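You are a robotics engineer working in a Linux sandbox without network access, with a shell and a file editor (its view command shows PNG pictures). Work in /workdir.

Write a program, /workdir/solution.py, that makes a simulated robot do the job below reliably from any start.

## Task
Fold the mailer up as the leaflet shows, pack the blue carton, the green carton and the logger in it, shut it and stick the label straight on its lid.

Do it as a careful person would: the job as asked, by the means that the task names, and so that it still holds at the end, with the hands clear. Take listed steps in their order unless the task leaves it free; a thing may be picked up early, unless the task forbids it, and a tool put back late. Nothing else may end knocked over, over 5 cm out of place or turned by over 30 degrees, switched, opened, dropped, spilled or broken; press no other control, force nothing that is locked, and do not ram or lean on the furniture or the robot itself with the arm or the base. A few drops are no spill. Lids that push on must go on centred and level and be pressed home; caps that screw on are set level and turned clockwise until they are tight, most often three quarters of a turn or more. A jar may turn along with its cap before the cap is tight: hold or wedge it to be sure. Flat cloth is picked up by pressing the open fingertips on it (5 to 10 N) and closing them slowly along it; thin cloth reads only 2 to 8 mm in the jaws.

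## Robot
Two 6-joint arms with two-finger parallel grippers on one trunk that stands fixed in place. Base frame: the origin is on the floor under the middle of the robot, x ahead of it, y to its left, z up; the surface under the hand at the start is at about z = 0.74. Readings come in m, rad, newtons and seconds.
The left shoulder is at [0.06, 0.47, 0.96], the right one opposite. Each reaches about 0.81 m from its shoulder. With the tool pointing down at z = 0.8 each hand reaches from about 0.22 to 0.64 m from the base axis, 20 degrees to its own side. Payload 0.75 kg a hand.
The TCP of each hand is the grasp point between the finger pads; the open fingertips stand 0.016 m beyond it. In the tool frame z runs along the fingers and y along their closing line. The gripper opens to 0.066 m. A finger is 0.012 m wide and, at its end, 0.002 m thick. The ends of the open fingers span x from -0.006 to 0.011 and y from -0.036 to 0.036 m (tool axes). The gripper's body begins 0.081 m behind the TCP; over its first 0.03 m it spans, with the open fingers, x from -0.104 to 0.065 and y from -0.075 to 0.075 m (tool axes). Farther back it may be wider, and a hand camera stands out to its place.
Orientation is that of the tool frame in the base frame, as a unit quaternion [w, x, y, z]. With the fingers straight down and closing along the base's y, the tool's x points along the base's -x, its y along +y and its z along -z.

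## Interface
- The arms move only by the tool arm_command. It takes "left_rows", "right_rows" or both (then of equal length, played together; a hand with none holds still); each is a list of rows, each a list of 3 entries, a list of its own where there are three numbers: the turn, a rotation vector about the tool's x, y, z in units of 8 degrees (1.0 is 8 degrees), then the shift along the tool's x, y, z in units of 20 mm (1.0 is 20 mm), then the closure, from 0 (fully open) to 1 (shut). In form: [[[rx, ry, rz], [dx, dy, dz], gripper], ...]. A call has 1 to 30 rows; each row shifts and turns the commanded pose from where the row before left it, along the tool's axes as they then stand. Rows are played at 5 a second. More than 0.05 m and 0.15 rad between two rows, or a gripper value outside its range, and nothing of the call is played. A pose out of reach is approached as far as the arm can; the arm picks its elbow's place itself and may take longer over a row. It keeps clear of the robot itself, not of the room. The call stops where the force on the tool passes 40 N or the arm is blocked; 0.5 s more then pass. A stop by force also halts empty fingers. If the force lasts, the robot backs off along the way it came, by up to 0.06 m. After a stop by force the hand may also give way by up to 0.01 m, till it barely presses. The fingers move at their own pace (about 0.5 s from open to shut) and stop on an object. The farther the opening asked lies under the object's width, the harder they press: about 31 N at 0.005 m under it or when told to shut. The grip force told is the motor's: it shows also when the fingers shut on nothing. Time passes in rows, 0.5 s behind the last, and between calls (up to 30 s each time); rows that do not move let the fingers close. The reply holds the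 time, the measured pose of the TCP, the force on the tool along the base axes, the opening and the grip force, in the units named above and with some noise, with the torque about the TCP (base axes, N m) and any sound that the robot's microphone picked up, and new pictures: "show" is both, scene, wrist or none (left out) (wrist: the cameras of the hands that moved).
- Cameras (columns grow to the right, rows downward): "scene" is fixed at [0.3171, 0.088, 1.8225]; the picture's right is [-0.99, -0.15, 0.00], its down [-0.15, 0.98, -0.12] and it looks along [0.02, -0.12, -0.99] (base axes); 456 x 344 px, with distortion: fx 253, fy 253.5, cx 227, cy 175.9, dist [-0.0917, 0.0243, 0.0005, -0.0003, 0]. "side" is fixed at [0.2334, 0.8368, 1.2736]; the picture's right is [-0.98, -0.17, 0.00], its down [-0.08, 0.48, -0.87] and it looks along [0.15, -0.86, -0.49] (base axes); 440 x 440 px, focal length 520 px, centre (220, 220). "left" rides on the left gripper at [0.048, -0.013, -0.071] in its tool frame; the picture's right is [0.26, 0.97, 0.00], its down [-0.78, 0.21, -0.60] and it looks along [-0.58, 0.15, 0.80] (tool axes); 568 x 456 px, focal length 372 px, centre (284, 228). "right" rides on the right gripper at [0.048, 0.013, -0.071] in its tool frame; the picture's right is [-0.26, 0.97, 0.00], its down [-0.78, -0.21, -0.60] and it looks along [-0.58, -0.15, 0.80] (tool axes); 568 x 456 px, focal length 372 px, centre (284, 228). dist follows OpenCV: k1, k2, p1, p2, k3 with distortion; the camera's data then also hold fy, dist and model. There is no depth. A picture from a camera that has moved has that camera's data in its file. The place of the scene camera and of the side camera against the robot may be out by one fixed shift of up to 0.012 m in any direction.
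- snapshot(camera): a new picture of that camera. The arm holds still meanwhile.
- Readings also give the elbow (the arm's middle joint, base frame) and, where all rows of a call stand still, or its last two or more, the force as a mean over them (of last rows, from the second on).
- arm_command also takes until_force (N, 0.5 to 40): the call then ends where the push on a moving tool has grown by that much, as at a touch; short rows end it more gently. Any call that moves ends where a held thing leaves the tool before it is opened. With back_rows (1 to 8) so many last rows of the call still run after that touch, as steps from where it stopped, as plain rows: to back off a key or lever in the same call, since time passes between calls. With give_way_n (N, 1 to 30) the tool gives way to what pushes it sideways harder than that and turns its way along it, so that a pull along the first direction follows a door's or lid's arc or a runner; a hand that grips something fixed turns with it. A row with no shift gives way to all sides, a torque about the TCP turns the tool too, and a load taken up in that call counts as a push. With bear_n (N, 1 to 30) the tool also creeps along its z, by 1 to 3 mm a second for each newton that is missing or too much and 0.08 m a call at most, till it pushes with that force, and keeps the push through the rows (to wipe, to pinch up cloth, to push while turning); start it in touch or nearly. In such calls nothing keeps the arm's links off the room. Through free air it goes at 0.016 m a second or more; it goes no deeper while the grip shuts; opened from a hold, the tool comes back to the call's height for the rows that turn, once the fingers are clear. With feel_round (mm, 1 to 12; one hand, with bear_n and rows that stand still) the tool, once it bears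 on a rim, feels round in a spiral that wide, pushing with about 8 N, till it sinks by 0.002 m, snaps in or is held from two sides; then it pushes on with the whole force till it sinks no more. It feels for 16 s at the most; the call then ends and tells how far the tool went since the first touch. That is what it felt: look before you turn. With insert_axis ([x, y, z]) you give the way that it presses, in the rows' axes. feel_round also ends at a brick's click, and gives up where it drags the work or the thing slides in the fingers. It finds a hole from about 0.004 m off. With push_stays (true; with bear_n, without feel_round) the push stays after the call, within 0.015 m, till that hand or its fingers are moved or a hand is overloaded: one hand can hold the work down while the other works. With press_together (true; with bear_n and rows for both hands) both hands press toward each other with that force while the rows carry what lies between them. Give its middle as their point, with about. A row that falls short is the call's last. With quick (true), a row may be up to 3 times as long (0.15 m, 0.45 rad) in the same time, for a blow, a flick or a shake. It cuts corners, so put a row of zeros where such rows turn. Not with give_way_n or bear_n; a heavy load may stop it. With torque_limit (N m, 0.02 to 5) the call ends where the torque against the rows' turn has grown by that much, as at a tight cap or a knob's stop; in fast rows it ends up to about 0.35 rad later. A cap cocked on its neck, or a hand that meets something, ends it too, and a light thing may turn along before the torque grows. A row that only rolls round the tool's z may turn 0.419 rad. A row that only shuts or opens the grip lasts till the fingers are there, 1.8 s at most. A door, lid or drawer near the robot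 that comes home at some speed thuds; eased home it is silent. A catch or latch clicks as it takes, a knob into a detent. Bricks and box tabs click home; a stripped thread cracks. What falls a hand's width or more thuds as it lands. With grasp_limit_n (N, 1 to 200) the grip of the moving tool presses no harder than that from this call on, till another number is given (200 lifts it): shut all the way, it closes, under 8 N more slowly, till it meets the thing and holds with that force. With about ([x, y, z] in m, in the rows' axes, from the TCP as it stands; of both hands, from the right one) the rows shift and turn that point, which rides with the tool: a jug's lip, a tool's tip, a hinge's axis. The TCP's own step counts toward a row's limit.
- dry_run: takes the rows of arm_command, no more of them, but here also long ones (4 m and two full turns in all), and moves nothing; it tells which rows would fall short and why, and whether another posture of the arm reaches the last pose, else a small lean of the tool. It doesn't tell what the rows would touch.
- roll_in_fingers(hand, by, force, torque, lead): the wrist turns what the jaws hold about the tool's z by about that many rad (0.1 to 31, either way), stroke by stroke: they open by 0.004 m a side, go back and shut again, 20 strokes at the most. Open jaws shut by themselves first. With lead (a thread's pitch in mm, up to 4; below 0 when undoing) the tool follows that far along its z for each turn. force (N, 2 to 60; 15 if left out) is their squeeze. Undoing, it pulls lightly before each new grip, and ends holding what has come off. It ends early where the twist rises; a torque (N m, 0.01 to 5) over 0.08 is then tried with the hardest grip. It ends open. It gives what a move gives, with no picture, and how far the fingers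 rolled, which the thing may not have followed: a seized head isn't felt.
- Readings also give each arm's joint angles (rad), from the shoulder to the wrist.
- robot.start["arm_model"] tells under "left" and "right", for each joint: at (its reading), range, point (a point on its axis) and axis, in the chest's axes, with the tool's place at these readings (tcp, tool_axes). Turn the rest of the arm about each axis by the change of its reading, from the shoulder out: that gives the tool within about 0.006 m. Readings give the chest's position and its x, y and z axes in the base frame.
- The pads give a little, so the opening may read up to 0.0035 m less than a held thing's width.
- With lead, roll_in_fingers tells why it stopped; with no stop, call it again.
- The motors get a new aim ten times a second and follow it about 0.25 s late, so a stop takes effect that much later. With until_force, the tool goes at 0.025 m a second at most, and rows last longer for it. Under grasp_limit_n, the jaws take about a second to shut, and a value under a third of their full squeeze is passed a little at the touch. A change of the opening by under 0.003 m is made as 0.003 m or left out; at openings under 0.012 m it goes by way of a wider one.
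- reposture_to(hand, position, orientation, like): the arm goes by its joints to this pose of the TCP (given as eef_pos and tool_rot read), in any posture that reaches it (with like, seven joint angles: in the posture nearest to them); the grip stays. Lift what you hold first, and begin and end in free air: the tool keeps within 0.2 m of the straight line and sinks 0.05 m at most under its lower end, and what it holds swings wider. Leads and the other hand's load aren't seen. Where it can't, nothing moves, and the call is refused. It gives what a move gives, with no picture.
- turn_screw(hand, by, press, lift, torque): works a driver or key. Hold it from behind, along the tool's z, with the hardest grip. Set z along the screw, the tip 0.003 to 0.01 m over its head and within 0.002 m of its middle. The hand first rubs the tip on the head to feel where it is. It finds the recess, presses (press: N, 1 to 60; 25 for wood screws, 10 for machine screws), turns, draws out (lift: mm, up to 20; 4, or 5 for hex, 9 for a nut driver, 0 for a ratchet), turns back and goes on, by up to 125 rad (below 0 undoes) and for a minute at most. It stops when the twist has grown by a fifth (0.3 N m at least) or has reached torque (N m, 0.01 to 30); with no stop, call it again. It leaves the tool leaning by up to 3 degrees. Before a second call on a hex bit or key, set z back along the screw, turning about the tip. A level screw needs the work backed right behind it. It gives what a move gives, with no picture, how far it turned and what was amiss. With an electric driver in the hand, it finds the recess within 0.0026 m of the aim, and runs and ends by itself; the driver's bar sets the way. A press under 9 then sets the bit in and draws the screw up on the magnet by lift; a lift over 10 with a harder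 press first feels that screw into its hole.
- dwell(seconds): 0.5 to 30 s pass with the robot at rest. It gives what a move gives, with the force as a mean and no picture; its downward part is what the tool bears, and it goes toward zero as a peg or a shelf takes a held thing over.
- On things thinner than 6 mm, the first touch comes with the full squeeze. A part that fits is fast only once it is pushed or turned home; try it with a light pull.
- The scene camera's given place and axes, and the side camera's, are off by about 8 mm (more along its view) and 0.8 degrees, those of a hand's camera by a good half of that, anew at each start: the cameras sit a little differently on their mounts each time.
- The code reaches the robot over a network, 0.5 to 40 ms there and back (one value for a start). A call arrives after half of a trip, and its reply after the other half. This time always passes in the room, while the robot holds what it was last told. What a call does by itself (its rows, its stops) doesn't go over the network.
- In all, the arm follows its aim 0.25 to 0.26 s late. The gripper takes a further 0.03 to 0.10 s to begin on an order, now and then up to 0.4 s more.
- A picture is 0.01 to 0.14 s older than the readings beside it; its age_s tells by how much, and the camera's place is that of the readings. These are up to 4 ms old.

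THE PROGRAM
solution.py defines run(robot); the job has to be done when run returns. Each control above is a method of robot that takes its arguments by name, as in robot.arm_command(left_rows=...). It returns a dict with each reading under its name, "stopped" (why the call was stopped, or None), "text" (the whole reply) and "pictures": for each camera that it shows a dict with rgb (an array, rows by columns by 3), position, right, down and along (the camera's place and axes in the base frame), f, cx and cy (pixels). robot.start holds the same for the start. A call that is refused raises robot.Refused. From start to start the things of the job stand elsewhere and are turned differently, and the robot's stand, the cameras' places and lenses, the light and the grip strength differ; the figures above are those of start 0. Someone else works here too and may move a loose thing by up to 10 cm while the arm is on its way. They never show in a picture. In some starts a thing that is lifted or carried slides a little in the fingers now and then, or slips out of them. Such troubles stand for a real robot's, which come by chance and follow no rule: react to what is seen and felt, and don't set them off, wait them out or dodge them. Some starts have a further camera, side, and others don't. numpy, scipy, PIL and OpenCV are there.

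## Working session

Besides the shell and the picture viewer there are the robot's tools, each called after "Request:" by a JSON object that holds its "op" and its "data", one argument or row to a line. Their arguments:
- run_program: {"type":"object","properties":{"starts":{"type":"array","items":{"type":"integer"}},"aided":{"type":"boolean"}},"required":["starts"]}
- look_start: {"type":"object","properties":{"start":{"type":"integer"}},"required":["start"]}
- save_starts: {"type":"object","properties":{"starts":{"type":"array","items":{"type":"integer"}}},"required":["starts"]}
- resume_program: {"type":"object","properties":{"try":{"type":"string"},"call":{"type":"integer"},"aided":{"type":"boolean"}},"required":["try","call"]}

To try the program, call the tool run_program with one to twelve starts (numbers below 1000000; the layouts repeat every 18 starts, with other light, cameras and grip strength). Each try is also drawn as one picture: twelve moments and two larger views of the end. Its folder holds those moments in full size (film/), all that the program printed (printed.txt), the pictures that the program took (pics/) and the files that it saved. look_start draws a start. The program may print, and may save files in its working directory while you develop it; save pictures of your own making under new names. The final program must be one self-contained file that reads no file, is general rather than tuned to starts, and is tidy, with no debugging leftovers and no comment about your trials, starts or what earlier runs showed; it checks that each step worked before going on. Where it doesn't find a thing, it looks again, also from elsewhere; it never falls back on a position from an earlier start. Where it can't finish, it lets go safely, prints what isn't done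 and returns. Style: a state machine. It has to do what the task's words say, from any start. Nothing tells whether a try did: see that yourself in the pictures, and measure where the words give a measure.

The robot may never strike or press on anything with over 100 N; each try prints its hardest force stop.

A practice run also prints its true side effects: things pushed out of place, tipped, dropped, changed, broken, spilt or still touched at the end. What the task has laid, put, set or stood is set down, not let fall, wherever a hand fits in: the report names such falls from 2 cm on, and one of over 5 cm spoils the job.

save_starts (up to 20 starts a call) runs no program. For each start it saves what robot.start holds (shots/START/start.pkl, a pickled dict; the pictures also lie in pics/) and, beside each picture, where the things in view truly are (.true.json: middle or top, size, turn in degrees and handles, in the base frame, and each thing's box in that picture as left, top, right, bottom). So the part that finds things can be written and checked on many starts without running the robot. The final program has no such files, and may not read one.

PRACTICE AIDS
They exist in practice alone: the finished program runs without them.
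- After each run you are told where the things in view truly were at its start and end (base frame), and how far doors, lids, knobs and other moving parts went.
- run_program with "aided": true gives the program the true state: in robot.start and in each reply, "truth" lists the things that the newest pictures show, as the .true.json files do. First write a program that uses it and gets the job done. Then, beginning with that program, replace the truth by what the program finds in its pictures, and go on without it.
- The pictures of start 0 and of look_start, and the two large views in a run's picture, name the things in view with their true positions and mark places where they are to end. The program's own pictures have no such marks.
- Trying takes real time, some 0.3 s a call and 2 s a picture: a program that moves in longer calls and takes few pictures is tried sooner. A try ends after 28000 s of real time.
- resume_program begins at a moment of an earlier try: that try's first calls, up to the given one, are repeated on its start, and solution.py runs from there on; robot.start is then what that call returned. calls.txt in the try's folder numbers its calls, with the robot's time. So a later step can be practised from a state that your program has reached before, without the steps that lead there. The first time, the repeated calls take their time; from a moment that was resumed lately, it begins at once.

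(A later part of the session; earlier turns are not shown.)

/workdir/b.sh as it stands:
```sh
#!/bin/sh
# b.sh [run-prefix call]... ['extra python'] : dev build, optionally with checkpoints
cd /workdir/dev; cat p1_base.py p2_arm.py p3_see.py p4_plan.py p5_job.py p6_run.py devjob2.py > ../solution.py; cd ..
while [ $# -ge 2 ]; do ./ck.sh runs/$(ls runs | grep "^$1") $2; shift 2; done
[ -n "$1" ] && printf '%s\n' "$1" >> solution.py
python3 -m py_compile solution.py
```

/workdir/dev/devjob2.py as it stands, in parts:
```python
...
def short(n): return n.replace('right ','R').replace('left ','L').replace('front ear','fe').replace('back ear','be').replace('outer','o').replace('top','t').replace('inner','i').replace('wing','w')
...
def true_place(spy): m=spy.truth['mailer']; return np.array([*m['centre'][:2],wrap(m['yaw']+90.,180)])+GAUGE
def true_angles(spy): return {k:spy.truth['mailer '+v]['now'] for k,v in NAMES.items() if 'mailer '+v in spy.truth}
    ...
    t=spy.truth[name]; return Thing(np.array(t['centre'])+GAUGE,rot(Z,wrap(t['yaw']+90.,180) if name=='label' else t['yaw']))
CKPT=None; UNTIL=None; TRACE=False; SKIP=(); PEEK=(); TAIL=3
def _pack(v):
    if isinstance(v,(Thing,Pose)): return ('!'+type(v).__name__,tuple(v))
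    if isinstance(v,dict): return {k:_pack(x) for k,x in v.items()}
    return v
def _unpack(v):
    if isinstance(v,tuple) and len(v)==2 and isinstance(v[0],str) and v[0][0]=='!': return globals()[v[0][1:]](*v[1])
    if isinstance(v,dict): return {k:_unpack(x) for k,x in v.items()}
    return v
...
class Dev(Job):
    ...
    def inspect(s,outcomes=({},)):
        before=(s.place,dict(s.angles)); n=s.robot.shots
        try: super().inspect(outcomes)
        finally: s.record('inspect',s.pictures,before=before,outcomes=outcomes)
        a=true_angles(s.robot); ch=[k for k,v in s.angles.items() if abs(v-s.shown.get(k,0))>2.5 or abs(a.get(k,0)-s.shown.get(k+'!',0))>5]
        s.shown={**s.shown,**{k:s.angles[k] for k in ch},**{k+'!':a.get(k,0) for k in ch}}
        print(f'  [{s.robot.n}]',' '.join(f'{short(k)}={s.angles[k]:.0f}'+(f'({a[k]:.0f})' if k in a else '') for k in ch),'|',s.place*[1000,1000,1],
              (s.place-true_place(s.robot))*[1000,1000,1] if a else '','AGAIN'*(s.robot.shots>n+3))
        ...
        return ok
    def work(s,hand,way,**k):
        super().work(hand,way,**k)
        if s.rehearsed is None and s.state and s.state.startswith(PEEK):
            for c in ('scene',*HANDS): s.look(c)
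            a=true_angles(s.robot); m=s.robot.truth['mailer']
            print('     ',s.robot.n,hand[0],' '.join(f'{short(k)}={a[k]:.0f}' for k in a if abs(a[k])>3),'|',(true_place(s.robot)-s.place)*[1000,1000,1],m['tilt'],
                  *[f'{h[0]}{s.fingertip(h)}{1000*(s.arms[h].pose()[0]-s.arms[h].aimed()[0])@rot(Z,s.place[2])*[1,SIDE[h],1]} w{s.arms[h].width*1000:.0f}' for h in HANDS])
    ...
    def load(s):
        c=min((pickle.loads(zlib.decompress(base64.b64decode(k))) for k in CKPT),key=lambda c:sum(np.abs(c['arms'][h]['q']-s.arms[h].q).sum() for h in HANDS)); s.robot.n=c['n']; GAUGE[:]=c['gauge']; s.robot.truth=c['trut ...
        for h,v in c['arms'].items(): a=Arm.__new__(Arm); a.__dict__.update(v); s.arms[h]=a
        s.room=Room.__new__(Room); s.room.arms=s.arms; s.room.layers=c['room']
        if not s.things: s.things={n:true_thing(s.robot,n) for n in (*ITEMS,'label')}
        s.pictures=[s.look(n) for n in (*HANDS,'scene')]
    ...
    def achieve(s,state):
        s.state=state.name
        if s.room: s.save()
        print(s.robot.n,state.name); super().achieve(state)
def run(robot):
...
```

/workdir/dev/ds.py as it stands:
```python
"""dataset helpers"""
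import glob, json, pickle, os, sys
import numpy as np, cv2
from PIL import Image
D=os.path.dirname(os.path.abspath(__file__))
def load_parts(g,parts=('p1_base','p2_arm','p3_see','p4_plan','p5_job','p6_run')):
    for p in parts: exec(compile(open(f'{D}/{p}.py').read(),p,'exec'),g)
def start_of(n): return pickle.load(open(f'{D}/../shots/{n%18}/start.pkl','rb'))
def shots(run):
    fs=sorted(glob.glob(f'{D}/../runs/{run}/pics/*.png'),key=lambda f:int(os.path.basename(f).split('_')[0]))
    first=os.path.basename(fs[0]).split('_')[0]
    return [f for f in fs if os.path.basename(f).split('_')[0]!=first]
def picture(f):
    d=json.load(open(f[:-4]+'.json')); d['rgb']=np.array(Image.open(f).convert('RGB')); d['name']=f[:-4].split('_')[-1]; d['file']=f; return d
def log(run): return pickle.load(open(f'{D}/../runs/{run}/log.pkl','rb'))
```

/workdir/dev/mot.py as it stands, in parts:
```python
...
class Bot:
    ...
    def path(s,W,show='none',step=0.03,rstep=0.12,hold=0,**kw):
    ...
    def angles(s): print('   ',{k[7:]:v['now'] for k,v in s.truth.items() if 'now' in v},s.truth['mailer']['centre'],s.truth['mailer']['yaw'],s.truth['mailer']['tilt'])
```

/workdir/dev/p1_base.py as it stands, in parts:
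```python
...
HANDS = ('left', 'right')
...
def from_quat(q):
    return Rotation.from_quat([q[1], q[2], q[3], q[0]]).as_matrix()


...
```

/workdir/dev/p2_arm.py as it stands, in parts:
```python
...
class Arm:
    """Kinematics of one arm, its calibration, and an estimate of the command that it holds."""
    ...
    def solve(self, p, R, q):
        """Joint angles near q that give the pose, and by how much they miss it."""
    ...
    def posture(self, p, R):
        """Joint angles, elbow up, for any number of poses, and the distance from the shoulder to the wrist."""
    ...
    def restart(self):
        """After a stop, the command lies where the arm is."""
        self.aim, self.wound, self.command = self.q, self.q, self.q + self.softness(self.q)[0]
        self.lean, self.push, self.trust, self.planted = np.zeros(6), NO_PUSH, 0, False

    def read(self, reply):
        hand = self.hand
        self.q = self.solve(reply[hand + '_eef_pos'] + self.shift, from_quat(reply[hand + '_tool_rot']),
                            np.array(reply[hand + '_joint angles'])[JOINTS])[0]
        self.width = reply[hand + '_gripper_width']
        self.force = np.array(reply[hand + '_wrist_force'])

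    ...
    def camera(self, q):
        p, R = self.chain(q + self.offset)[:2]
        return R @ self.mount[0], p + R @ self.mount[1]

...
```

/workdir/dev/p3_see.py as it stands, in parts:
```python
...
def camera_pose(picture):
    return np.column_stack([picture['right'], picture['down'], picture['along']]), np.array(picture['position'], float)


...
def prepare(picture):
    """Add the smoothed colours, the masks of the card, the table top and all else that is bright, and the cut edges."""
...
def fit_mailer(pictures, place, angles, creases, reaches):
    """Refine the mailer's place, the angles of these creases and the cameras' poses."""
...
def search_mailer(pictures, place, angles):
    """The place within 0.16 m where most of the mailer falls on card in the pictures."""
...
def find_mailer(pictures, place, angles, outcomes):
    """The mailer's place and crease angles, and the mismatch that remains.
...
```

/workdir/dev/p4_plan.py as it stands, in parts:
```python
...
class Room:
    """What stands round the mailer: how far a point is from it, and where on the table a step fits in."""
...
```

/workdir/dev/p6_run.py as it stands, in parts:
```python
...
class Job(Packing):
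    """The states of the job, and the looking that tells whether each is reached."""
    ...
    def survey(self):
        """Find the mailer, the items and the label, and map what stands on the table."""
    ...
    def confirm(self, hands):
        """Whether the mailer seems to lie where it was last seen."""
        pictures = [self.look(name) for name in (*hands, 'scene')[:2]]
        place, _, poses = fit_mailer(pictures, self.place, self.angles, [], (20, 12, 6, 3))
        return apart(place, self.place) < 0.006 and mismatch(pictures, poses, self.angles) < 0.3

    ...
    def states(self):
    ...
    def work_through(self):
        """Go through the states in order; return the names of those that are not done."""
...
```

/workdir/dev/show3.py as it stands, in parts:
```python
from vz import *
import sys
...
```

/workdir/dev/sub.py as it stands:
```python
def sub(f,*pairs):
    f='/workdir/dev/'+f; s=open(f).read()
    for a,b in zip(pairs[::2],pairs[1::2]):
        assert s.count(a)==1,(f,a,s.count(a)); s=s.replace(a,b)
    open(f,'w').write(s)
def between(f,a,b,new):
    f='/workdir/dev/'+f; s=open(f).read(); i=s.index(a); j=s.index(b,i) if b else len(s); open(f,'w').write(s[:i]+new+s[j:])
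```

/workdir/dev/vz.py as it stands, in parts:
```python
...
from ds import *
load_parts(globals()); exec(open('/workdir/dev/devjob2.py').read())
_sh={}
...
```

```bash
cd /workdir/dev; cat > mkck.py <<'E'
"""mkck.py RUN 'state' call : checkpoint for a try of the final build, rebuilt from its pictures"""
from vz import *
run,state,call=sys.argv[1],sys.argv[2],int(sys.argv[3]); n=int(run.split('start')[1])
class R0:
    start=pickle.load(open(f'/workdir/shots/{n}/start.pkl','rb'))
files=iter(shots(run))
class Replay(Job):
    def fly(s,goals): pass
    def look(s,name):
        p=prepare(picture(next(files))); assert p['name']==name,(p['file'],name)
        if name in HANDS:
            a=s.raw[name]; Rc,pc=camera_pose(p); Rc=Rotation.from_matrix(Rc).as_matrix(); Rm,pm=s.rel[name]; R=Rc@Rm.T; t=pc-R@pm
            p['q']=a.solve(t,R,a.posture(t,R)[0])[0]
        p['pose']=s.arms[name].camera(p['q']) if name in HANDS else s.fixed[name]
        return p
j=Replay(R0); j.raw={h:Arm(R0.start,h) for h in HANDS}; j.rel={}
for h in HANDS:
    Rc,pc=camera_pose(R0.start['pictures'][h]); R=from_quat(R0.start[h+'_tool_rot']); j.rel[h]=(R.T@Rotation.from_matrix(Rc).as_matrix(),R.T@(pc-R0.start[h+'_eef_pos']))
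j.survey()
T={t['name']:t for f in glob.glob(f'/workdir/shots/{n}/pics/*.true.json') for t in json.load(open(f))['things']}
gauge=np.r_[j.place[:2]-T['mailer']['centre'][:2],0]
print(run,'place',j.place*[1000,1000,1],'gauge',gauge*1000,'grip',j.grip); [print(' ',h,np.degrees(a.offset),a.shift*1000) for h,a in j.arms.items()]
j.state=state
d={k:v for k,v in j.__dict__.items() if k not in ('robot','reply','room','arms','log','pictures','seen','raw','rel')}
pickle.dump(dict(cold=True,gauge=gauge,n=call,truth=T,d=_pack(d),arms={h:dict(a.__dict__) for h,a in j.arms.items()},room=j.room.layers),open(f'/workdir/runs/{run}/ck_{call}.pkl','wb'))
E
python3 - <<'E'
exec(open('sub.py').read())
sub('devjob2.py','''        if not s.things: s.things''','''        if c.get('cold'):
            for a in s.arms.values(): a.read(s.robot.start); a.restart(); a.opening=a.width
            for n in (*HANDS,'scene'): s.look(n)
            s.place=true_place(s.robot); s.angles.update(true_angles(s.robot)); s.angles.update(ANGLES); s.inspect()
        if not s.things: s.things''','CKPT=None;','ANGLES={}; CKPT=None;')
E
sed -i 's/^def _pack/def _pack/' devjob2.py; sed -i 's/^from vz import \*$/from vz import *\nfrom vz import _pack/' mkck.py
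python3 mkck.py 102_start96 'shut the lid' 566 & python3 mkck.py 102_start101 'shut the lid' 569; wait; sed -n 564,572p ../runs/102_start101/calls.txt
```

```text
102_start96 place [330.5  70.4  -0.2] gauge [-0.5 -0.6  0. ] grip (52, -5)
  left [ 0.2  0.1 -0.1 -1.6  0.9  1.3] [ 1.4 -4.6 -0.3]
  right [-0.6 -0.2 -0.   2.6  1.1 -1.2] [ 4.4 -2.3 -1. ]
102_start101 place [319.8 -10.  -16.9] gauge [-0.2  0.   0. ] grip (52, -10)
  left [ 0.4  0.3  0.2 -2.5  0.8  2.3] [ 1.4 -4.2  1.4]
  right [-0.2 -0.2  0.5  0.2  1.1  2.4] [6.1 1.9 1. ]
564 1029.4 s arm_command
565 1029.4 s snapshot
566 1029.4 s snapshot
567 1029.5 s snapshot
568 1032.9 s arm_command
569 1032.9 s snapshot
570 1032.9 s snapshot
571 1034.1 s arm_command
572 1036.2 s arm_command
```

```bash
cd /workdir; mv runs/102_start101/ck_569.pkl runs/102_start101/ck_567.pkl; python3 - <<'E'
import os; os.chdir('dev'); exec(open('sub.py').read())
sub('devjob2.py','''    def work(s,hand,way,**k):
        super().work(hand,way,**k)
''','''    def work(s,hand,way,**k):
        if FINE and len(way)>1 and s.rehearsed is None and s.state.startswith(PEEK):
            for i,pose in enumerate(way): s.work(hand,[pose],**{**k,'rest':k.get('rest',0)*(i==len(way)-1)})
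            return
        super().work(hand,way,**k)
''','ANGLES={};','FINE=False; TRIES=None; ANGLES={};',"print(s.robot.n,state.name); super().achieve(state)","print(s.robot.n,state.name); super().achieve(state._replace(tries=TRIES or state.tries))",
"""' '.join(f'{short(k)}={a[k]:.0f}' for k in a if abs(a[k])>3),'|'""","""' '.join(f'{short(k)}={a[k]:.0f}' for k in a if abs(a[k])>3 and (not ONLY or short(k) in ONLY)),'|'""",'FINE=False;','ONLY=(); FINE=False;')
E
./b.sh 102_start96 566 "UNTIL='stick the label on'; PEEK=('shut',); FINE=True; TRIES=1; TAIL=40; ONLY=('lid','tuck','front','back','Lw','Rw')"
```

```text
(no output)
```

Request:
{"op": "resume_program", "data": {
  "try": "102_start96",
  "call": 566,
  "aided": true
}}

```text
start 96: the program ran to its end; ended at 1036 s after 15 calls; force stops 1, the hardest at 40 N; side effects: none; picture: runs/104_start96/film.png
truly, at the start (base frame, m): mailer middle [0.331, 0.071, 0.741], turned -90.0 degrees; blue carton middle [0.397, 0.484, 0.763], turned 32.0 degrees; mailer inside top [0.335, 0.071, 0.743], turned -90.0 degrees; green carton middle [0.436, 0.42, 0.758], turned 32.0 degrees; logger middle [0.474, 0.359, 0.757], turned 32.0 degrees; label middle [0.39, -0.273, 0.815], turned -80.0 degrees; sample board middle [0.436, 0.42, 0.744], turned 32.0 degrees; mailer left inner wall middle [0.332, 0.256, 0.741], turned to 0.0 degrees (shut 90.0, open 0.0); mailer left wall top middle [0.331, 0.226, 0.741], turned to 0.0 degrees (shut 90.0, open 0.0); mailer left back ear middle [0.411, 0.187, 0.741], turned to 0.0 degrees (shut 90.0, open 0.0); mailer left outer wall middle [0.331, 0.195, 0.741], turned to -0.0 degrees (shut 90.0, open 0.0); mailer right front ear middle [0.25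, -0.044, 0.741], turned to -0.0 degrees (shut 90.0, open 0.0); mailer right outer wall middle [0.33, -0.052, 0.741], turned to -0.0 degrees (shut 90.0, open 0.0); mailer left lid wing middle [0.493, 0.175, 0.741], turned to 0.0 degrees (shut 90.0, open 0.0); mailer right wall top middle [0.33, -0.083, 0.741], turned to 0.0 degrees (shut 90.0, open 0.0); mailer front wall middle [0.249, 0.072, 0.741], turned to -0.0 degrees (shut 90.0, open 0.0)
truly, at the end (base frame, m): mailer middle [0.398, 0.058, 0.741], turned -71.0 degrees; blue carton middle [0.383, 0.111, 0.758], turned -161.0 degrees; mailer inside top [0.402, 0.059, 0.743], turned -71.0 degrees; green carton middle [0.417, 0.009, 0.753], turned 19.0 degrees; logger middle [0.4, 0.056, 0.752], turned 19.0 degrees; label middle [0.39, -0.273, 0.815], turned -80.0 degrees; mailer tuck flap middle [0.451, 0.076, 0.918], turned to 51.5 degrees (shut 90.0, open 0.0); mailer left lid wing middle [0.411, 0.154, 0.852], turned to 84.6 degrees (shut 90.0, open 0.0); mailer right lid wing middle [0.468, -0.009, 0.852], turned to 85.6 degrees (shut 90.0, open 0.0); mailer lid middle [0.458, 0.079, 0.848], turned to -9.0 degrees (shut 90.0, open 0.0); label feeder middle [0.427, -0.266, 0.777], turned -80.0 degrees; mailer left wall top middle [0.368, 0.145, 0.797], turned to 79.9 degrees (shut 90.0, open 0.0); mailer right wall top middle [0.429, -0.03, 0.797], turned to 80.0 degrees (shut 90.0, open 0.0); mailer left back ear middle [0.397, 0.155, 0.768], turned to 89.5 degrees (shut 90.0, open 0.0); mailer left outer wall middle [0.367, 0.148, 0.769], turned to 89.6 degrees (shut 90.0, open 0.0); mailer left inner wall middle [0.369, 0.141, 0.771], turned to 99.3 degrees (shut 90.0, open 0.0)
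truly, parts that move: mailer left inner wall turns from 90 (shut) to 0 (open) degrees: 0 at the start, -0.2 to 111.7 on the way, 99.3 at the end; mailer left wall top turns from 90 (shut) to 0 (open) degrees: 0 at the start, 0 to 98.1 on the way, 79.9 at the end; mailer left back ear turns from 90 (shut) to 0 (open) degrees: 0 at the start, -1.4 to 133 on the way, 89.5 at the end; mailer left outer wall turns from 90 (shut) to 0 (open) degrees: -0 at the start, -0.2 to 90.5 on the way, 89.6 at the end; mailer right front ear turns from 90 (shut) to 0 (open) degrees: -0 at the start, -0 to 138.3 on the way, 89.5 at the end; mailer right outer wall turns from 90 (shut) to 0 (open) degrees: -0 at the start, -1.3 to 90.5 on the way, 89.6 at the end; mailer left lid wing turns from 90 (shut) to 0 (open) degrees: 0 at the start, -0.2 to 144.1 on the way, 84.6 at the end; mailer right wall top turns from 90 (shut) to 0 (open) degrees: 0 at the start, -4.6 to 98.4 on the way, 80 at the end
Traceback (most recent call last):
  File "solution.py", line 2084, in run2
    if CKPT: job.load()
             ~~~~~~~~^^
  File "solution.py", line 2067, in load
    s.place=true_place(s.robot); s.angles.update(true_angles(s.robot)); s.angles.update(ANGLES); s.inspect()
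                                                                                                 ~~~~~~~~~^^
  File "solution.py", line 1997, in inspect
    try: super().inspect(outcomes)
         ~~~~~~~~~~~~~~~^^^^^^^^^^
  File "solution.py", line 1839, in inspect
    raise Trouble('the mailer does not look as it should')
<run_path>.Trouble: the mailer does not look as it should

undone ? calls 581 real 17 s
```

```bash
cd /workdir; python3 - <<'E'
import os; os.chdir('dev'); exec(open('sub.py').read())
sub('devjob2.py','''            for n in (*HANDS,'scene'): s.look(n)
            s.place=true_place(s.robot); s.angles.update(true_angles(s.robot)); s.angles.update(ANGLES); s.inspect()''','''            s.robot.truth={k:v for k,v in s.robot.truth.items() if not k.startswith('mailer ')}
            for n in (*HANDS,'scene'): s.look(n)
            if s.state.startswith(('pack','fold the left wing','fold the right wing','bend','shut','stick','smooth')):
                s.angles.update(front=89,back=89,**{h+' '+k:v for h in HANDS for k,v in (('outer',90),('top',81),('inner',98),('front ear',90),('back ear',90))})
            s.place=true_place(s.robot); s.angles.update(true_angles(s.robot)); s.angles.update(ANGLES); print(true_angles(s.robot)); s.inspect()''')
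E
./b.sh 102_start96 566 "UNTIL='stick the label on'; PEEK=('shut',); FINE=True; TRIES=1; TAIL=40; ONLY=('lid','tuck','front','back','Lw','Rw')"
```

```text
(no output)
```

Request:
{"op": "resume_program", "data": {
  "try": "102_start96",
  "call": 566,
  "aided": true
}}

```text
start 96: the program ran to its end; ended at 1074 s after 124 calls; force stops 0; side effects: none; picture: runs/105_start96/film.png
truly, at the start (base frame, m): mailer middle [0.331, 0.071, 0.741], turned -90.0 degrees; blue carton middle [0.397, 0.484, 0.763], turned 32.0 degrees; mailer inside top [0.335, 0.071, 0.743], turned -90.0 degrees; green carton middle [0.436, 0.42, 0.758], turned 32.0 degrees; logger middle [0.474, 0.359, 0.757], turned 32.0 degrees; label middle [0.39, -0.273, 0.815], turned -80.0 degrees; sample board middle [0.436, 0.42, 0.744], turned 32.0 degrees; mailer left inner wall middle [0.332, 0.256, 0.741], turned to 0.0 degrees (shut 90.0, open 0.0); mailer left wall top middle [0.331, 0.226, 0.741], turned to 0.0 degrees (shut 90.0, open 0.0); mailer left back ear middle [0.411, 0.187, 0.741], turned to 0.0 degrees (shut 90.0, open 0.0); mailer left outer wall middle [0.331, 0.195, 0.741], turned to -0.0 degrees (shut 90.0, open 0.0); mailer right front ear middle [0.25, -0.044, 0.741], turned to -0.0 degrees (shut 90.0, open 0.0); mailer right outer wall middle [0.33, -0.052, 0.741], turned to -0.0 degrees (shut 90.0, open 0.0); mailer left lid wing middle [0.493, 0.175, 0.741], turned to 0.0 degrees (shut 90.0, open 0.0); mailer right wall top middle [0.33, -0.083, 0.741], turned to 0.0 degrees (shut 90.0, open 0.0); mailer front wall middle [0.249, 0.072, 0.741], turned to -0.0 degrees (shut 90.0, open 0.0)
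truly, at the end (base frame, m): blue carton middle [0.383, 0.112, 0.758], turned -161.0 degrees; logger middle [0.4, 0.057, 0.752], turned 19.0 degrees; label middle [0.39, -0.273, 0.815], turned -80.0 degrees; mailer left wall top middle [0.369, 0.146, 0.797], turned to 79.9 degrees (shut 90.0, open 0.0); mailer right wall top middle [0.429, -0.03, 0.797], turned to 80.1 degrees (shut 90.0, open 0.0); mailer right front ear middle [0.399, -0.04, 0.768], turned to 89.5 degrees (shut 90.0, open 0.0); mailer left lid wing middle [0.372, 0.138, 0.774], turned to 88.9 degrees (shut 90.0, open 0.0); mailer left outer wall middle [0.368, 0.149, 0.769], turned to 89.6 degrees (shut 90.0, open 0.0); mailer left inner wall middle [0.37, 0.142, 0.771], turned to 99.2 degrees (shut 90.0, open 0.0); mailer right lid wing middle [0.426, -0.022, 0.774], turned to 88.9 degrees (shut 90.0, open 0.0); mailer right inner wall middle [0.427, -0.026, 0.771], turned to 99.1 degrees (shut 90.0, open 0.0); mailer right outer wall middle [0.43, -0.033, 0.769], turned to 89.6 degrees (shut 90.0, open 0.0); mailer lid middle [0.399, 0.058, 0.794], turned to 91.2 degrees (shut 90.0, open 0.0); mailer front wall middle [0.347, 0.04, 0.769], turned to 89.2 degrees (shut 90.0, open 0.0); mailer tuck flap middle [0.35, 0.041, 0.768], turned to 88.3 degrees (shut 90.0, open 0.0); label feeder middle [0.427, -0.266, 0.777], turned -80.0 degrees
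truly, parts that move: mailer left inner wall turns from 90 (shut) to 0 (open) degrees: 0 at the start, 0 to 99.3 on the way, 99.2 at the end; mailer left wall top turns from 90 (shut) to 0 (open) degrees: 0 at the start, 0 to 79.9 on the way, 79.9 at the end; mailer left back ear turns from 90 (shut) to 0 (open) degrees: 0 at the start, 0 to 0 on the way, 0 at the end; mailer left outer wall turns from 90 (shut) to 0 (open) degrees: -0 at the start, -0 to 89.6 on the way, 89.6 at the end; mailer right front ear turns from 90 (shut) to 0 (open) degrees: -0 at the start, -0 to 89.5 on the way, 89.5 at the end; mailer right outer wall turns from 90 (shut) to 0 (open) degrees: -0 at the start, -0 to 89.9 on the way, 89.6 at the end; mailer left lid wing turns from 90 (shut) to 0 (open) degrees: 0 at the start, 0 to 88.9 on the way, 88.9 at the end; mailer right wall top turns from 90 (shut) to 0 (open) degrees: 0 at the start, 0 to 80.1 on the way, 80.1 at the end
| [ 0.6  0.5 -0.5] 0 l[-27.4  26.6  91.8][-2.1  1.5 -2.2] w33 r[-21.8  95.   57.4][-1.8  1.2 -2.7] w40
      633 l front=90 back=90 lid=63 tuck=112 Lw=88 Rw=88 | [ 0.6  0.5 -0.5] 0 l[-28.2  26.4  86.1][-0.4  1.3 -2.2] w33 r[-21.8  95.1  57.2][-1.8  1.2 -2.8] w40
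      637 l front=90 back=90 lid=66 tuck=113 Lw=88 Rw=88 | [ 0.6  0.5 -0.5] 0 l[-29.   26.1  80.5][ 1.1  1.  -2.1] w33 r[-21.8  95.1  57.2][-1.8  1.2 -2.9] w40
      641 l front=90 back=90 lid=70 tuck=114 Lw=88 Rw=88 | [ 0.6  0.5 -0.5] 0 l[-29.8  26.   73.7][ 3.2  0.9 -1.5] w33 r[-22.   95.2  57.2][-2.   1.3 -2.8] w40
      645 l front=87 back=90 lid=66 tuck=102 Lw=88 Rw=88 | [ 0.6  0.5 -0.5] 0 l[-31.3  26.3  73.1][8.7 1.1 1.5] w50 r[-21.8  95.3  57.1][-1.8  1.4 -2.9] w40
      649 l front=88 back=91 lid=66 tuck=101 Lw=88 Rw=88 | [ 0.6  0.5 -0.5] 0 l[-37.5  26.3  83.9][7.5 1.3 0.8] w50 r[-21.8  95.3  57.2][-1.8  1.4 -2.9] w40
      653 l front=89 back=91 lid=76 tuck=100 Lw=88 Rw=88 | [ 0.6  0.5 -0.5] 0 l[-47.   26.5  74.2][ 1.7  1.4 -1.9] w50 r[-21.8  95.4  57.1][-1.8  1.4 -2.9] w40
      657 l front=89 back=91 lid=85 tuck=94 Lw=89 Rw=89 | [ 0.6  0.5 -0.5] 0 l[-49.9  26.8  64.1][ 1.2  1.8 -3.4] w50 r[-21.7  95.4  57. ][-1.7  1.4 -3. ] w40
      661 l front=89 back=91 lid=91 tuck=88 Lw=89 Rw=89 | [ 0.6  0.5 -0.5] 0 l[-50.2  26.9  55.5][ 1.8  1.8 -2.2] w50 r[-21.7  95.4  57. ][-1.7  1.4 -3. ] w40
      665 l front=89 back=91 lid=91 tuck=88 Lw=89 Rw=89 | [ 0.6  0.5 -0.5] 0 l[-50.   26.7  55.1][ 2.   1.6 -1.2] w50 r[-21.6  95.3  56.9][-1.6  1.3 -3.1] w40
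      670 l front=89 back=91 lid=91 tuck=88 Lw=89 Rw=89 | [ 0.6  0.5 -0.5] 0 l[-49.3  21.5  59.4][ 2.6 -3.3  1.7] w50 r[-21.7  95.5  56.7][-1.8  1.5 -3.3] w40
      674 l front=89 back=91 lid=91 tuck=88 Lw=89 Rw=89 | [ 0.6  0.5 -0.5] 0 l[-51.   26.9 137.5][ 1.   2.1 -0.2] w50 r[-21.8  95.6  56.7][-1.8  1.6 -3.3] w40
      678 r front=89 back=91 lid=91 tuck=88 Lw=89 Rw=89 | [ 0.6  0.5 -0.5] 0 l[-50.7  26.6 138.8][1.2 1.8 1.1] w50 r[-20.8  93.2  60.7][-0.8 -0.8  0.6] w40
      682 r front=89 back=91 lid=91 tuck=88 Lw=89 Rw=89 | [ 0.6  0.5 -0.5] 0 l[-50.7  26.5 139.1][1.2 1.7 1.4] w50 r[-21.5  92.3  71.2][-1.5 -1.6 -0.9] w40
      686 r front=89 back=91 lid=91 tuck=88 Lw=89 Rw=89 | [ 0.6  0.5 -0.5] 0 l[-50.6  26.3 139.3][1.3 1.5 1.6] w50 r[-19.9 137.3 125. ][ 0.   0.3 -2.2] w40
  [690] front=89(89) back=91(91) lid=90(91) tuck=88(88) Lfe=90(90) Lw=89(89) Rbe=90(90) Rw=89(89) Ro=90(90) | [398.   57.5  19. ] [-0.5  0.  -0. ] 
undone [] calls 690 real 110 s
```

```bash
cd /workdir; grep -v "^  *6[3-9]" runs/105_start96/out.txt | cut -c1-230; ./b.sh 102_start96 566 "UNTIL='stick the label on'; PEEK=('shut',); TRIES=1; TAIL=12; ONLY=('lid','tuck','front','back','Lw','Rw')"
```

```text
{'lid': -9.0, 'tuck': 51.5, 'left wing': 84.6, 'left outer': 89.6, 'left top': 79.9, 'left inner': 99.3, 'right front ear': 89.5, 'right wing': 85.6, 'right top': 80.0, 'right inner': 99.1}
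  [573] front=90 back=89 lid=-9(-9) tuck=52(52) Lbe=90 Lfe=90 Lw=85(85) Lo=90(90) Lt=80(80) Li=99(99) Rbe=90 Rfe=90(90) Rw=86(86) Ro=90 Rt=80(80) Ri=99(99) | [397.9  57.   19.5] [ 0.4 -0.5  0.5] 
576 shut the lid
  by left
      584 r front=90 back=89 lid=-9 tuck=52 Lw=85 Rw=86 | [-0.4  0.5 -0.5] 0 l[102.7  25.5 216.1][-1.9  0.6  6.9] w55 r[-21.5  93.3  59.3][-1.5 -0.7 -0.7] w40
      588 r front=90 back=89 lid=-9 tuck=52 Lw=85 Rw=86 | [-0.4  0.5 -0.5] 0 l[102.6  25.6 215.8][-2.   0.8  6.6] w55 r[-21.3  93.3  58.9][-1.3 -0.7 -1.1] w40
      593 l front=90 back=91 tuck=61 Lw=85 Rw=86 | [-0.4  0.5 -0.5] 0 l[ 46.2  24.5 179.4][-3.8 -0.6 -1.2] w55 r[-21.2  94.   58.5][-1.2 -0.1 -1.5] w40
      597 l front=90 back=91 lid=12 tuck=65 Lw=85 Rw=86 | [-0.4  0.5 -0.5] 0 l[ 22.6  25.7 168.3][-1.1  0.6 -1. ] w55 r[-21.2  94.1  58.5][-1.2  0.1 -1.5] w40
      601 l front=90 back=91 lid=23 tuck=70 Lw=85 Rw=86 | [-0.4  0.5 -0.5] 0 l[  2.4  26.4 151.9][ 1.4  1.4 -0.6] w55 r[-21.3  94.2  58.4][-1.3  0.3 -1.6] w40
      605 l front=90 back=91 lid=35 tuck=74 Lw=86 Rw=86 | [-0.4  0.5 -0.5] 0 l[-15.5  26.9 130.4][ 1.9  1.9 -1. ] w55 r[-21.4  94.3  58.2][-1.3  0.4 -1.8] w40
      609 l front=90 back=91 lid=48 tuck=77 Lw=88 Rw=88 | [-0.4  0.5 -0.5] 0 l[-27.9  26.6 105.3][ 2.4  1.6 -1.6] w55 r[-21.4  94.4  58.2][-1.4  0.5 -1.8] w40
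      613 l front=90 back=91 lid=52 tuck=78 Lw=88 Rw=88 | [-0.4  0.5 -0.5] 0 l[-29.7  26.5 103.9][ 3.   1.6 -1.3] w45 r[-21.5  94.3  58.1][-1.4  0.3 -1.9] w40
      617 l front=90 back=91 lid=53 tuck=80 Lw=88 Rw=88 | [-0.4  0.5 -0.5] 0 l[-30.1  26.6 102.2][ 1.4  1.5 -1.2] w46 r[-21.7  94.6  58. ][-1.6  0.7 -2.1] w40
      621 l front=90 back=91 lid=54 tuck=88 Lw=88 Rw=88 | [-0.4  0.5 -0.5] 0 l[-29.9  26.5 100.1][-0.6  1.5 -1.2] w42 r[-21.6  94.7  57.7][-1.5  0.8 -2.4] w40
      625 l front=90 back=91 lid=57 tuck=99 Lw=88 Rw=88 | [-0.4  0.5 -0.5] 0 l[-29.3  26.4  95.8][-1.9  1.4 -2.2] w36 r[-21.7  94.9  57.6][-1.6  1.  -2.5] w40
      629 l front=90 back=90 lid=60 tuck=110 Lw=88 Rw=88 | [ 0.6  0.5 -0.5] 0 l[-27.4  26.6  91.8][-2.1  1.5 -2.2] w33 r[-21.8  95.   57.4][-1.8  1.2 -2.7] w40
  [690] front=89(89) back=91(91) lid=90(91) tuck=88(88) Lfe=90(90) Lw=89(89) Rbe=90(90) Rw=89(89) Ro=90(90) | [398.   57.5  19. ] [-0.5  0.  -0. ] 
undone [] calls 690 real 110 s
```

Request:
{"op": "resume_program", "data": {
  "try": "102_start96",
  "call": 566,
  "aided": true
}}

```text
start 96: the program ran to its end; ended at 1062 s after 44 calls; force stops 0; side effects: none; picture: runs/106_start96/film.png
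truly, at the start (base frame, m): mailer middle [0.331, 0.071, 0.741], turned -90.0 degrees; blue carton middle [0.397, 0.484, 0.763], turned 32.0 degrees; mailer inside top [0.335, 0.071, 0.743], turned -90.0 degrees; green carton middle [0.436, 0.42, 0.758], turned 32.0 degrees; logger middle [0.474, 0.359, 0.757], turned 32.0 degrees; label middle [0.39, -0.273, 0.815], turned -80.0 degrees; sample board middle [0.436, 0.42, 0.744], turned 32.0 degrees; mailer left inner wall middle [0.332, 0.256, 0.741], turned to 0.0 degrees (shut 90.0, open 0.0); mailer left wall top middle [0.331, 0.226, 0.741], turned to 0.0 degrees (shut 90.0, open 0.0); mailer left back ear middle [0.411, 0.187, 0.741], turned to 0.0 degrees (shut 90.0, open 0.0); mailer left outer wall middle [0.331, 0.195, 0.741], turned to -0.0 degrees (shut 90.0, open 0.0); mailer right front ear middle [0.25, -0.044, 0.741], turned to -0.0 degrees (shut 90.0, open 0.0); mailer right outer wall middle [0.33, -0.052, 0.741], turned to -0.0 degrees (shut 90.0, open 0.0); mailer left lid wing middle [0.493, 0.175, 0.741], turned to 0.0 degrees (shut 90.0, open 0.0); mailer right wall top middle [0.33, -0.083, 0.741], turned to 0.0 degrees (shut 90.0, open 0.0); mailer front wall middle [0.249, 0.072, 0.741], turned to -0.0 degrees (shut 90.0, open 0.0)
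truly, at the end (base frame, m): blue carton middle [0.385, 0.112, 0.758], turned -162.0 degrees; logger middle [0.401, 0.057, 0.752], turned 19.0 degrees; label middle [0.39, -0.273, 0.815], turned -80.0 degrees; mailer left wall top middle [0.37, 0.146, 0.797], turned to 79.9 degrees (shut 90.0, open 0.0); mailer right wall top middle [0.429, -0.03, 0.797], turned to 80.1 degrees (shut 90.0, open 0.0); mailer right front ear middle [0.4, -0.039, 0.768], turned to 89.5 degrees (shut 90.0, open 0.0); mailer left lid wing middle [0.373, 0.139, 0.774], turned to 88.9 degrees (shut 90.0, open 0.0); mailer left outer wall middle [0.369, 0.149, 0.769], turned to 89.6 degrees (shut 90.0, open 0.0); mailer left inner wall middle [0.371, 0.142, 0.771], turned to 99.2 degrees (shut 90.0, open 0.0); mailer right lid wing middle [0.427, -0.022, 0.774], turned to 88.9 degrees (shut 90.0, open 0.0); mailer right inner wall middle [0.428, -0.026, 0.771], turned to 99.1 degrees (shut 90.0, open 0.0); mailer right outer wall middle [0.43, -0.033, 0.769], turned to 89.6 degrees (shut 90.0, open 0.0); mailer lid middle [0.4, 0.058, 0.794], turned to 91.5 degrees (shut 90.0, open 0.0); mailer front wall middle [0.348, 0.041, 0.769], turned to 89.3 degrees (shut 90.0, open 0.0); mailer tuck flap middle [0.351, 0.042, 0.768], turned to 88.0 degrees (shut 90.0, open 0.0); label feeder middle [0.427, -0.266, 0.777], turned -80.0 degrees
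truly, parts that move: mailer left inner wall turns from 90 (shut) to 0 (open) degrees: 0 at the start, 0 to 99.3 on the way, 99.2 at the end; mailer left wall top turns from 90 (shut) to 0 (open) degrees: 0 at the start, 0 to 79.9 on the way, 79.9 at the end; mailer left back ear turns from 90 (shut) to 0 (open) degrees: 0 at the start, 0 to 0 on the way, 0 at the end; mailer left outer wall turns from 90 (shut) to 0 (open) degrees: -0 at the start, -0 to 89.6 on the way, 89.6 at the end; mailer right front ear turns from 90 (shut) to 0 (open) degrees: -0 at the start, -0 to 89.5 on the way, 89.5 at the end; mailer right outer wall turns from 90 (shut) to 0 (open) degrees: -0 at the start, -0 to 89.9 on the way, 89.6 at the end; mailer left lid wing turns from 90 (shut) to 0 (open) degrees: 0 at the start, 0 to 88.9 on the way, 88.9 at the end; mailer right wall top turns from 90 (shut) to 0 (open) degrees: 0 at the start, 0 to 80.1 on the way, 80.1 at the end
{'lid': -9.0, 'tuck': 51.5, 'left wing': 84.6, 'left outer': 89.6, 'left top': 79.9, 'left inner': 99.3, 'right front ear': 89.5, 'right wing': 85.6, 'right top': 80.0, 'right inner': 99.1}
  [573] front=90 back=89 lid=-9(-9) tuck=52(52) Lbe=90 Lfe=90 Lw=85(85) Lo=90(90) Lt=80(80) Li=99(99) Rbe=90 Rfe=90(90) Rw=86(86) Ro=90 Rt=80(80) Ri=99(99) | [397.8  56.9  19.5] [ 0.4 -0.5  0.5] 
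576 shut the lid
  by left
      584 r front=90 back=89 lid=-9 tuck=52 Lw=85 Rw=86 | [-0.4  0.5 -0.5] 0 l[103.   25.9 215.8][-1.7  1.   6.6] w55 r[-20.9  93.8  58.2][-0.9 -0.2 -1.8] w40
      589 l front=90 back=91 lid=49 tuck=74 Lw=88 Rw=88 | [-0.4  0.5 -0.5] 0 l[-28.7  25.7 105.6][ 1.6  0.7 -1.3] w55 r[-20.9  94.8  57.6][-0.8  0.8 -2.4] w40
      593 l front=90 back=90 lid=70 tuck=111 Lw=88 Rw=88 | [ 0.6  0.5 -0.5] 0 l[-29.9  26.3  74.9][ 2.9  1.2 -0.4] w34 r[-21.7  95.9  56.6][-1.7  1.9 -3.4] w40
      597 l front=89 back=91 lid=91 tuck=88 Lw=89 Rw=89 | [ 0.6  0.5 -0.5] 0 l[-50.2  27.8  55.2][ 1.7  2.7 -1.1] w50 r[-21.   95.7  56.4][-1.1  1.7 -3.6] w39
      602 l front=89 back=91 lid=92 tuck=88 Lw=89 Rw=89 | [ 0.6  0.5 -0.5] 0 l[-51.1  24.6 137.9][ 0.7 -0.2  0.2] w50 r[-21.1  96.   56.2][-1.1  2.  -3.8] w40
      606 r front=89 back=91 lid=92 tuck=88 Lw=89 Rw=89 | [ 0.6  0.5 -0.5] 0 l[-50.9  24.1 139.5][ 0.9 -0.7  1.8] w50 r[-22.  138.2 128.1][-2.1  1.1  0.9] w40
  [610] front=90(89) back=91(91) lid=90(92) tuck=88(88) Lfe=90(90) Lw=89(89) Rbe=90(90) Rw=89(89) Ro=90(90) | [398.6  57.3  18.7] [ 0.1 -0.2 -0.3] 
undone [] calls 610 real 96 s
```

```bash
cd /workdir/dev; cat > replay.py <<'E'
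"""replay.py RUN [from-state] : what a try of the final build believed, from its pictures (moves are left out)"""
from vz import *
from vz import _pack
run=sys.argv[1]; n=int(run.split('start')[1]); FROM=sys.argv[2] if len(sys.argv)>2 else ''
class R0:
    start=pickle.load(open(f'/workdir/shots/{n}/start.pkl','rb'))
files=shots(run); LOG=[]
class Replay(Job):
    loud=not FROM; k=0; shown={}
    def move(s,*a,**k): return True
    def fly(s,goals): pass
    def wait(s,*a): pass
    def back_off(s): s.holder=None
    def gauge(s,hand,low,high,t): return (low+high)/2
    def pry(s,edge,outward,top,squeeze,press,across,hand):
        if s.rehearsed is not None: return Job.pry(s,edge,outward,top,squeeze,press,across,hand)
        s.hover({hand:None})
    def hover(s,goals):
        if s.rehearsed is not None: return Job.hover(s,goals)
        if not s.confirm(goals): print('DOUBT'); s.inspect()
    def sight_held(s,hand,name,held,camera,*a): s.look(camera); return held
    def roll_side(s,hand): Job.roll_side(s,hand); s.clicks=2*(s.rehearsed is None and run not in NOCLICK)
    def slide(s,goal): s.say('slide',goal*[1000,1000,1]); Job.slide(s,goal)
    def drag(s,goal): s.say('drag',goal*[1000,1000,1]); Job.drag(s,goal)
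    def say(s,*a):
        if s.loud: print('  ',*a)
    def end_walls(s,hand): r=Job.end_walls(s,hand); s.say('walls',r); return r
    def inspect(s,outcomes=({},)):
        before=(s.place,dict(s.angles))
        try: Job.inspect(s,outcomes)
        finally: LOG.append(dict(k=s.k,state=s.state,before=before,outcomes=outcomes,place=s.place,angles=dict(s.angles),poses=[p['pose'] for p in s.pictures],files=[p['file'] for p in s.pictures]))
        ch=[k for k,v in s.angles.items() if abs(v-s.shown.get(k,0))>2.5]; s.shown={**s.shown,**{k:s.angles[k] for k in ch}}
        s.say(os.path.basename(files[s.k-1])[:3],' '.join(f'{short(k)}={s.angles[k]:.0f}' for k in ch),'|',s.place*[1000,1000,1])
    def achieve(s,state):
        s.state=state.name; s.loud=s.loud or state.name.startswith(FROM); s.say(state.name); Job.achieve(s,state)
    def look(s,name):
        p=prepare(picture(files[s.k])); s.k+=1; assert p['name']==name,(p['file'],name)
        if name in HANDS:
            a=s.raw[name]; Rc,pc=camera_pose(p); Rc=Rotation.from_matrix(Rc).as_matrix(); Rm,pm=s.rel[name]; R=Rc@Rm.T; t=pc-R@pm
            p['q']=a.solve(t,R,a.posture(t,R)[0])[0]
        p['pose']=s.arms[name].camera(p['q']) if name in HANDS else s.fixed[name]
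        return p
NOCLICK=('102_start103',)
j=Replay(R0); j.raw={h:Arm(R0.start,h) for h in HANDS}; j.rel={}
for h in HANDS:
    Rc,pc=camera_pose(R0.start['pictures'][h]); R=from_quat(R0.start[h+'_tool_rot']); j.rel[h]=(R.T@Rotation.from_matrix(Rc).as_matrix(),R.T@(pc-R0.start[h+'_eef_pos']))
j.work_through(); pickle.dump(LOG,open(f'/workdir/runs/{run}/replay.pkl','wb'))
E
export OMP_NUM_THREADS=1; (timeout 550 python3 replay.py 102_start101 'fold the left wing' > /tmp/r101.txt 2>&1 &  timeout 550 python3 replay.py 102_start103 'raise the right side' > /tmp/r103.txt 2>&1; wait); cat /tmp/r101.txt /tmp/r103.txt
```

```text
could not raise the back wall: ('/workdir/dev/../runs/102_start101/pics/223_right.png', 'left')
   raise the right side wall
   drag [450.  40.  10.]
   315  | [455.3  29.5   9.6]
   331 Ro=43 | [455.9  29.5   9.5]
   raise the left side wall
   drag [400. -50.   0.]
   343  | [398.  -47.7   1.7]
   359 Lo=48 | [397.6 -47.5   2. ]
   roll the left inner wall in
   drag [460. -10. -20.]
   371  | [454.2  -9.  -19.2]
   walls [92.  86.9]
   walls [89.3 83.3]
   walls [86.1 84. ]
   400 back=76 Lbe=87 Lo=40 Lt=42 Li=56 | [455.9  -5.4 -19.7]
roll the left inner wall in: attempt 2
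   walls [89.4 90.9]
   walls [89.1 87.1]
   425 Lfe=89 Lo=52 Lt=49 Li=63 | [453.7  -9.4 -19.8]
roll the left inner wall in: attempt 3
   walls [90.8 89.8]
   walls [88.9 85.3]
   450  | [451.4 -10.2 -19.4]
roll the left inner wall in: attempt 4
   walls [87.1 84.5]
   walls [87.9 84.8]
could not roll the left inner wall in: the mailer does not look as it should
```

```bash
cd /workdir/dev; cat > cold.py <<'E'
from vz import *
from vz import _unpack
def cold(run):
    c=pickle.load(open(glob.glob(f'/workdir/runs/{run}/ck_*.pkl')[0],'rb')); n=int(run.split('start')[1])
    class R0: start=pickle.load(open(f'/workdir/shots/{n}/start.pkl','rb'))
    j=Job(R0); raw={h:Arm(R0.start,h) for h in HANDS}; rel={}
    for h in HANDS:
        Rc,pc=camera_pose(R0.start['pictures'][h]); R=from_quat(R0.start[h+'_tool_rot']); rel[h]=(R.T@Rotation.from_matrix(Rc).as_matrix(),R.T@(pc-R0.start[h+'_eef_pos']))
    j.__dict__.update(_unpack(c['d']))
    for h,v in c['arms'].items(): j.arms[h].__dict__.update(v)
    j.room=Room.__new__(Room); j.room.arms=j.arms; j.room.layers=c['room']
    def pic(k):
        p=prepare(picture(glob.glob(f'/workdir/runs/{run}/pics/{k:03d}_*.png')[0])); name=p['name']
        if name in HANDS:
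            a=raw[name]; Rc,pc=camera_pose(p); Rc=Rotation.from_matrix(Rc).as_matrix(); Rm,pm=rel[name]; R=Rc@Rm.T; t=pc-R@pm
            p['q']=a.solve(t,R,a.posture(t,R)[0])[0]
        p['pose']=j.arms[name].camera(p['q']) if name in HANDS else j.fixed[name]
        return p
    return j,pic
BOX=dict(front=89,back=89,lid=0,tuck=13,**{h+' '+k:v for h in HANDS for k,v in (('outer',90),('top',81),('inner',98),('front ear',90),('back ear',90),('wing',85))})
E
python3 - <<'E'
from cold import *
for run,ks in (('102_start96',(587,599,615,631,647,663)),('102_start101',(590,602,618,634,650,666))):
    j,pic=cold(run); S={s.name:s for s in j.states()}; angles=dict(BOX); place=np.array([.42,.04,0])
    for k,out in zip(ks,(S['bend the tuck flap'].outcomes,[{}])+(S['shut the lid'].outcomes,)*4):
        P=[pic(k+i) for i in range(3)]
        if k in ks[:2]: place=search_mailer(P,place,{**angles,'tuck':52,'lid':-10}); place=fit_mailer(P,place,{**angles,'tuck':52,'lid':-10},[],(20,12,6,3))[0]
        place,angles,wrong=find_mailer(P,place,angles,out)
        print(run,k,place*[1000,1000,1],{short(n):round(angles[n]) for n in ('front','back','lid','tuck','left wing','right wing')},round(wrong,3))
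E
```

```text
102_start96 587 [391.1 -40.5   0.9] {'front': 90, 'back': 89, 'lid': -9, 'tuck': 52, 'Lw': 85, 'Rw': 86} 0.028
102_start96 599 [398.1  56.8  19.5] {'front': 90, 'back': 89, 'lid': -9, 'tuck': 52, 'Lw': 85, 'Rw': 86} 0.03
102_start96 615 [406.7  59.2  14.2] {'front': 91, 'back': 91, 'lid': 53, 'tuck': 46, 'Lw': 88, 'Rw': 88} 0.019
102_start96 631 [419.5  61.6   6.4] {'front': 92, 'back': 91, 'lid': 54, 'tuck': 45, 'Lw': 87, 'Rw': 88} 0.018
102_start96 647 [428.6  62.6   1.4] {'front': 91, 'back': 91, 'lid': 54, 'tuck': 44, 'Lw': 83, 'Rw': 88} 0.013
102_start96 663 [448.8  65.9  -8. ] {'front': 92, 'back': 92, 'lid': 54, 'tuck': 45, 'Lw': 86, 'Rw': 88} 0.009
102_start101 590 [373.  -18.8   0.1] {'front': 91, 'back': 89, 'lid': -10, 'tuck': 52, 'Lw': 86, 'Rw': 86} 0.016
102_start101 602 [399.9  70.4  20.2] {'front': 90, 'back': 89, 'lid': -9, 'tuck': 52, 'Lw': 87, 'Rw': 86} 0.014
102_start101 618 [407.5  72.5  15.1] {'front': 90, 'back': 91, 'lid': 54, 'tuck': 47, 'Lw': 88, 'Rw': 88} 0.017
102_start101 634 [416.8  74.8   9.5] {'front': 92, 'back': 91, 'lid': 54, 'tuck': 46, 'Lw': 88, 'Rw': 86} 0.016
102_start101 650 [427.   77.    3.8] {'front': 92, 'back': 91, 'lid': 55, 'tuck': 45, 'Lw': 89, 'Rw': 86} 0.01
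102_start101 666 [467.1  78.7  -6.3] {'front': 92, 'back': 91, 'lid': 55, 'tuck': 54, 'Lw': 89, 'Rw': 85} 0.008
```

```bash
cd /workdir; python3 - <<'E'
import os; os.chdir('dev'); exec(open('sub.py').read())
sub('devjob2.py','''s.place=true_place(s.robot); s.angles.update(true_angles(s.robot)); s.angles.update(ANGLES); print(true_angles(s.robot)); s.inspect()''',
'''s.place=np.array(PLACE)/[1000,1000,1] if PLACE else true_place(s.robot); s.angles.update(true_angles(s.robot)); s.angles.update(ANGLES)
            if not PLACE: s.inspect()''','ONLY=();','PLACE=None; ONLY=();')
E
./b.sh 102_start96 566 "UNTIL='stick the label on'; TRACE=True; TRIES=1; TAIL=22; PLACE=(398.1,56.8,19.5); ANGLES={'front':90,'back':89,'lid':-9,'tuck':52,'left wing':85,'right wing':86}"
```

```text
(no output)
```

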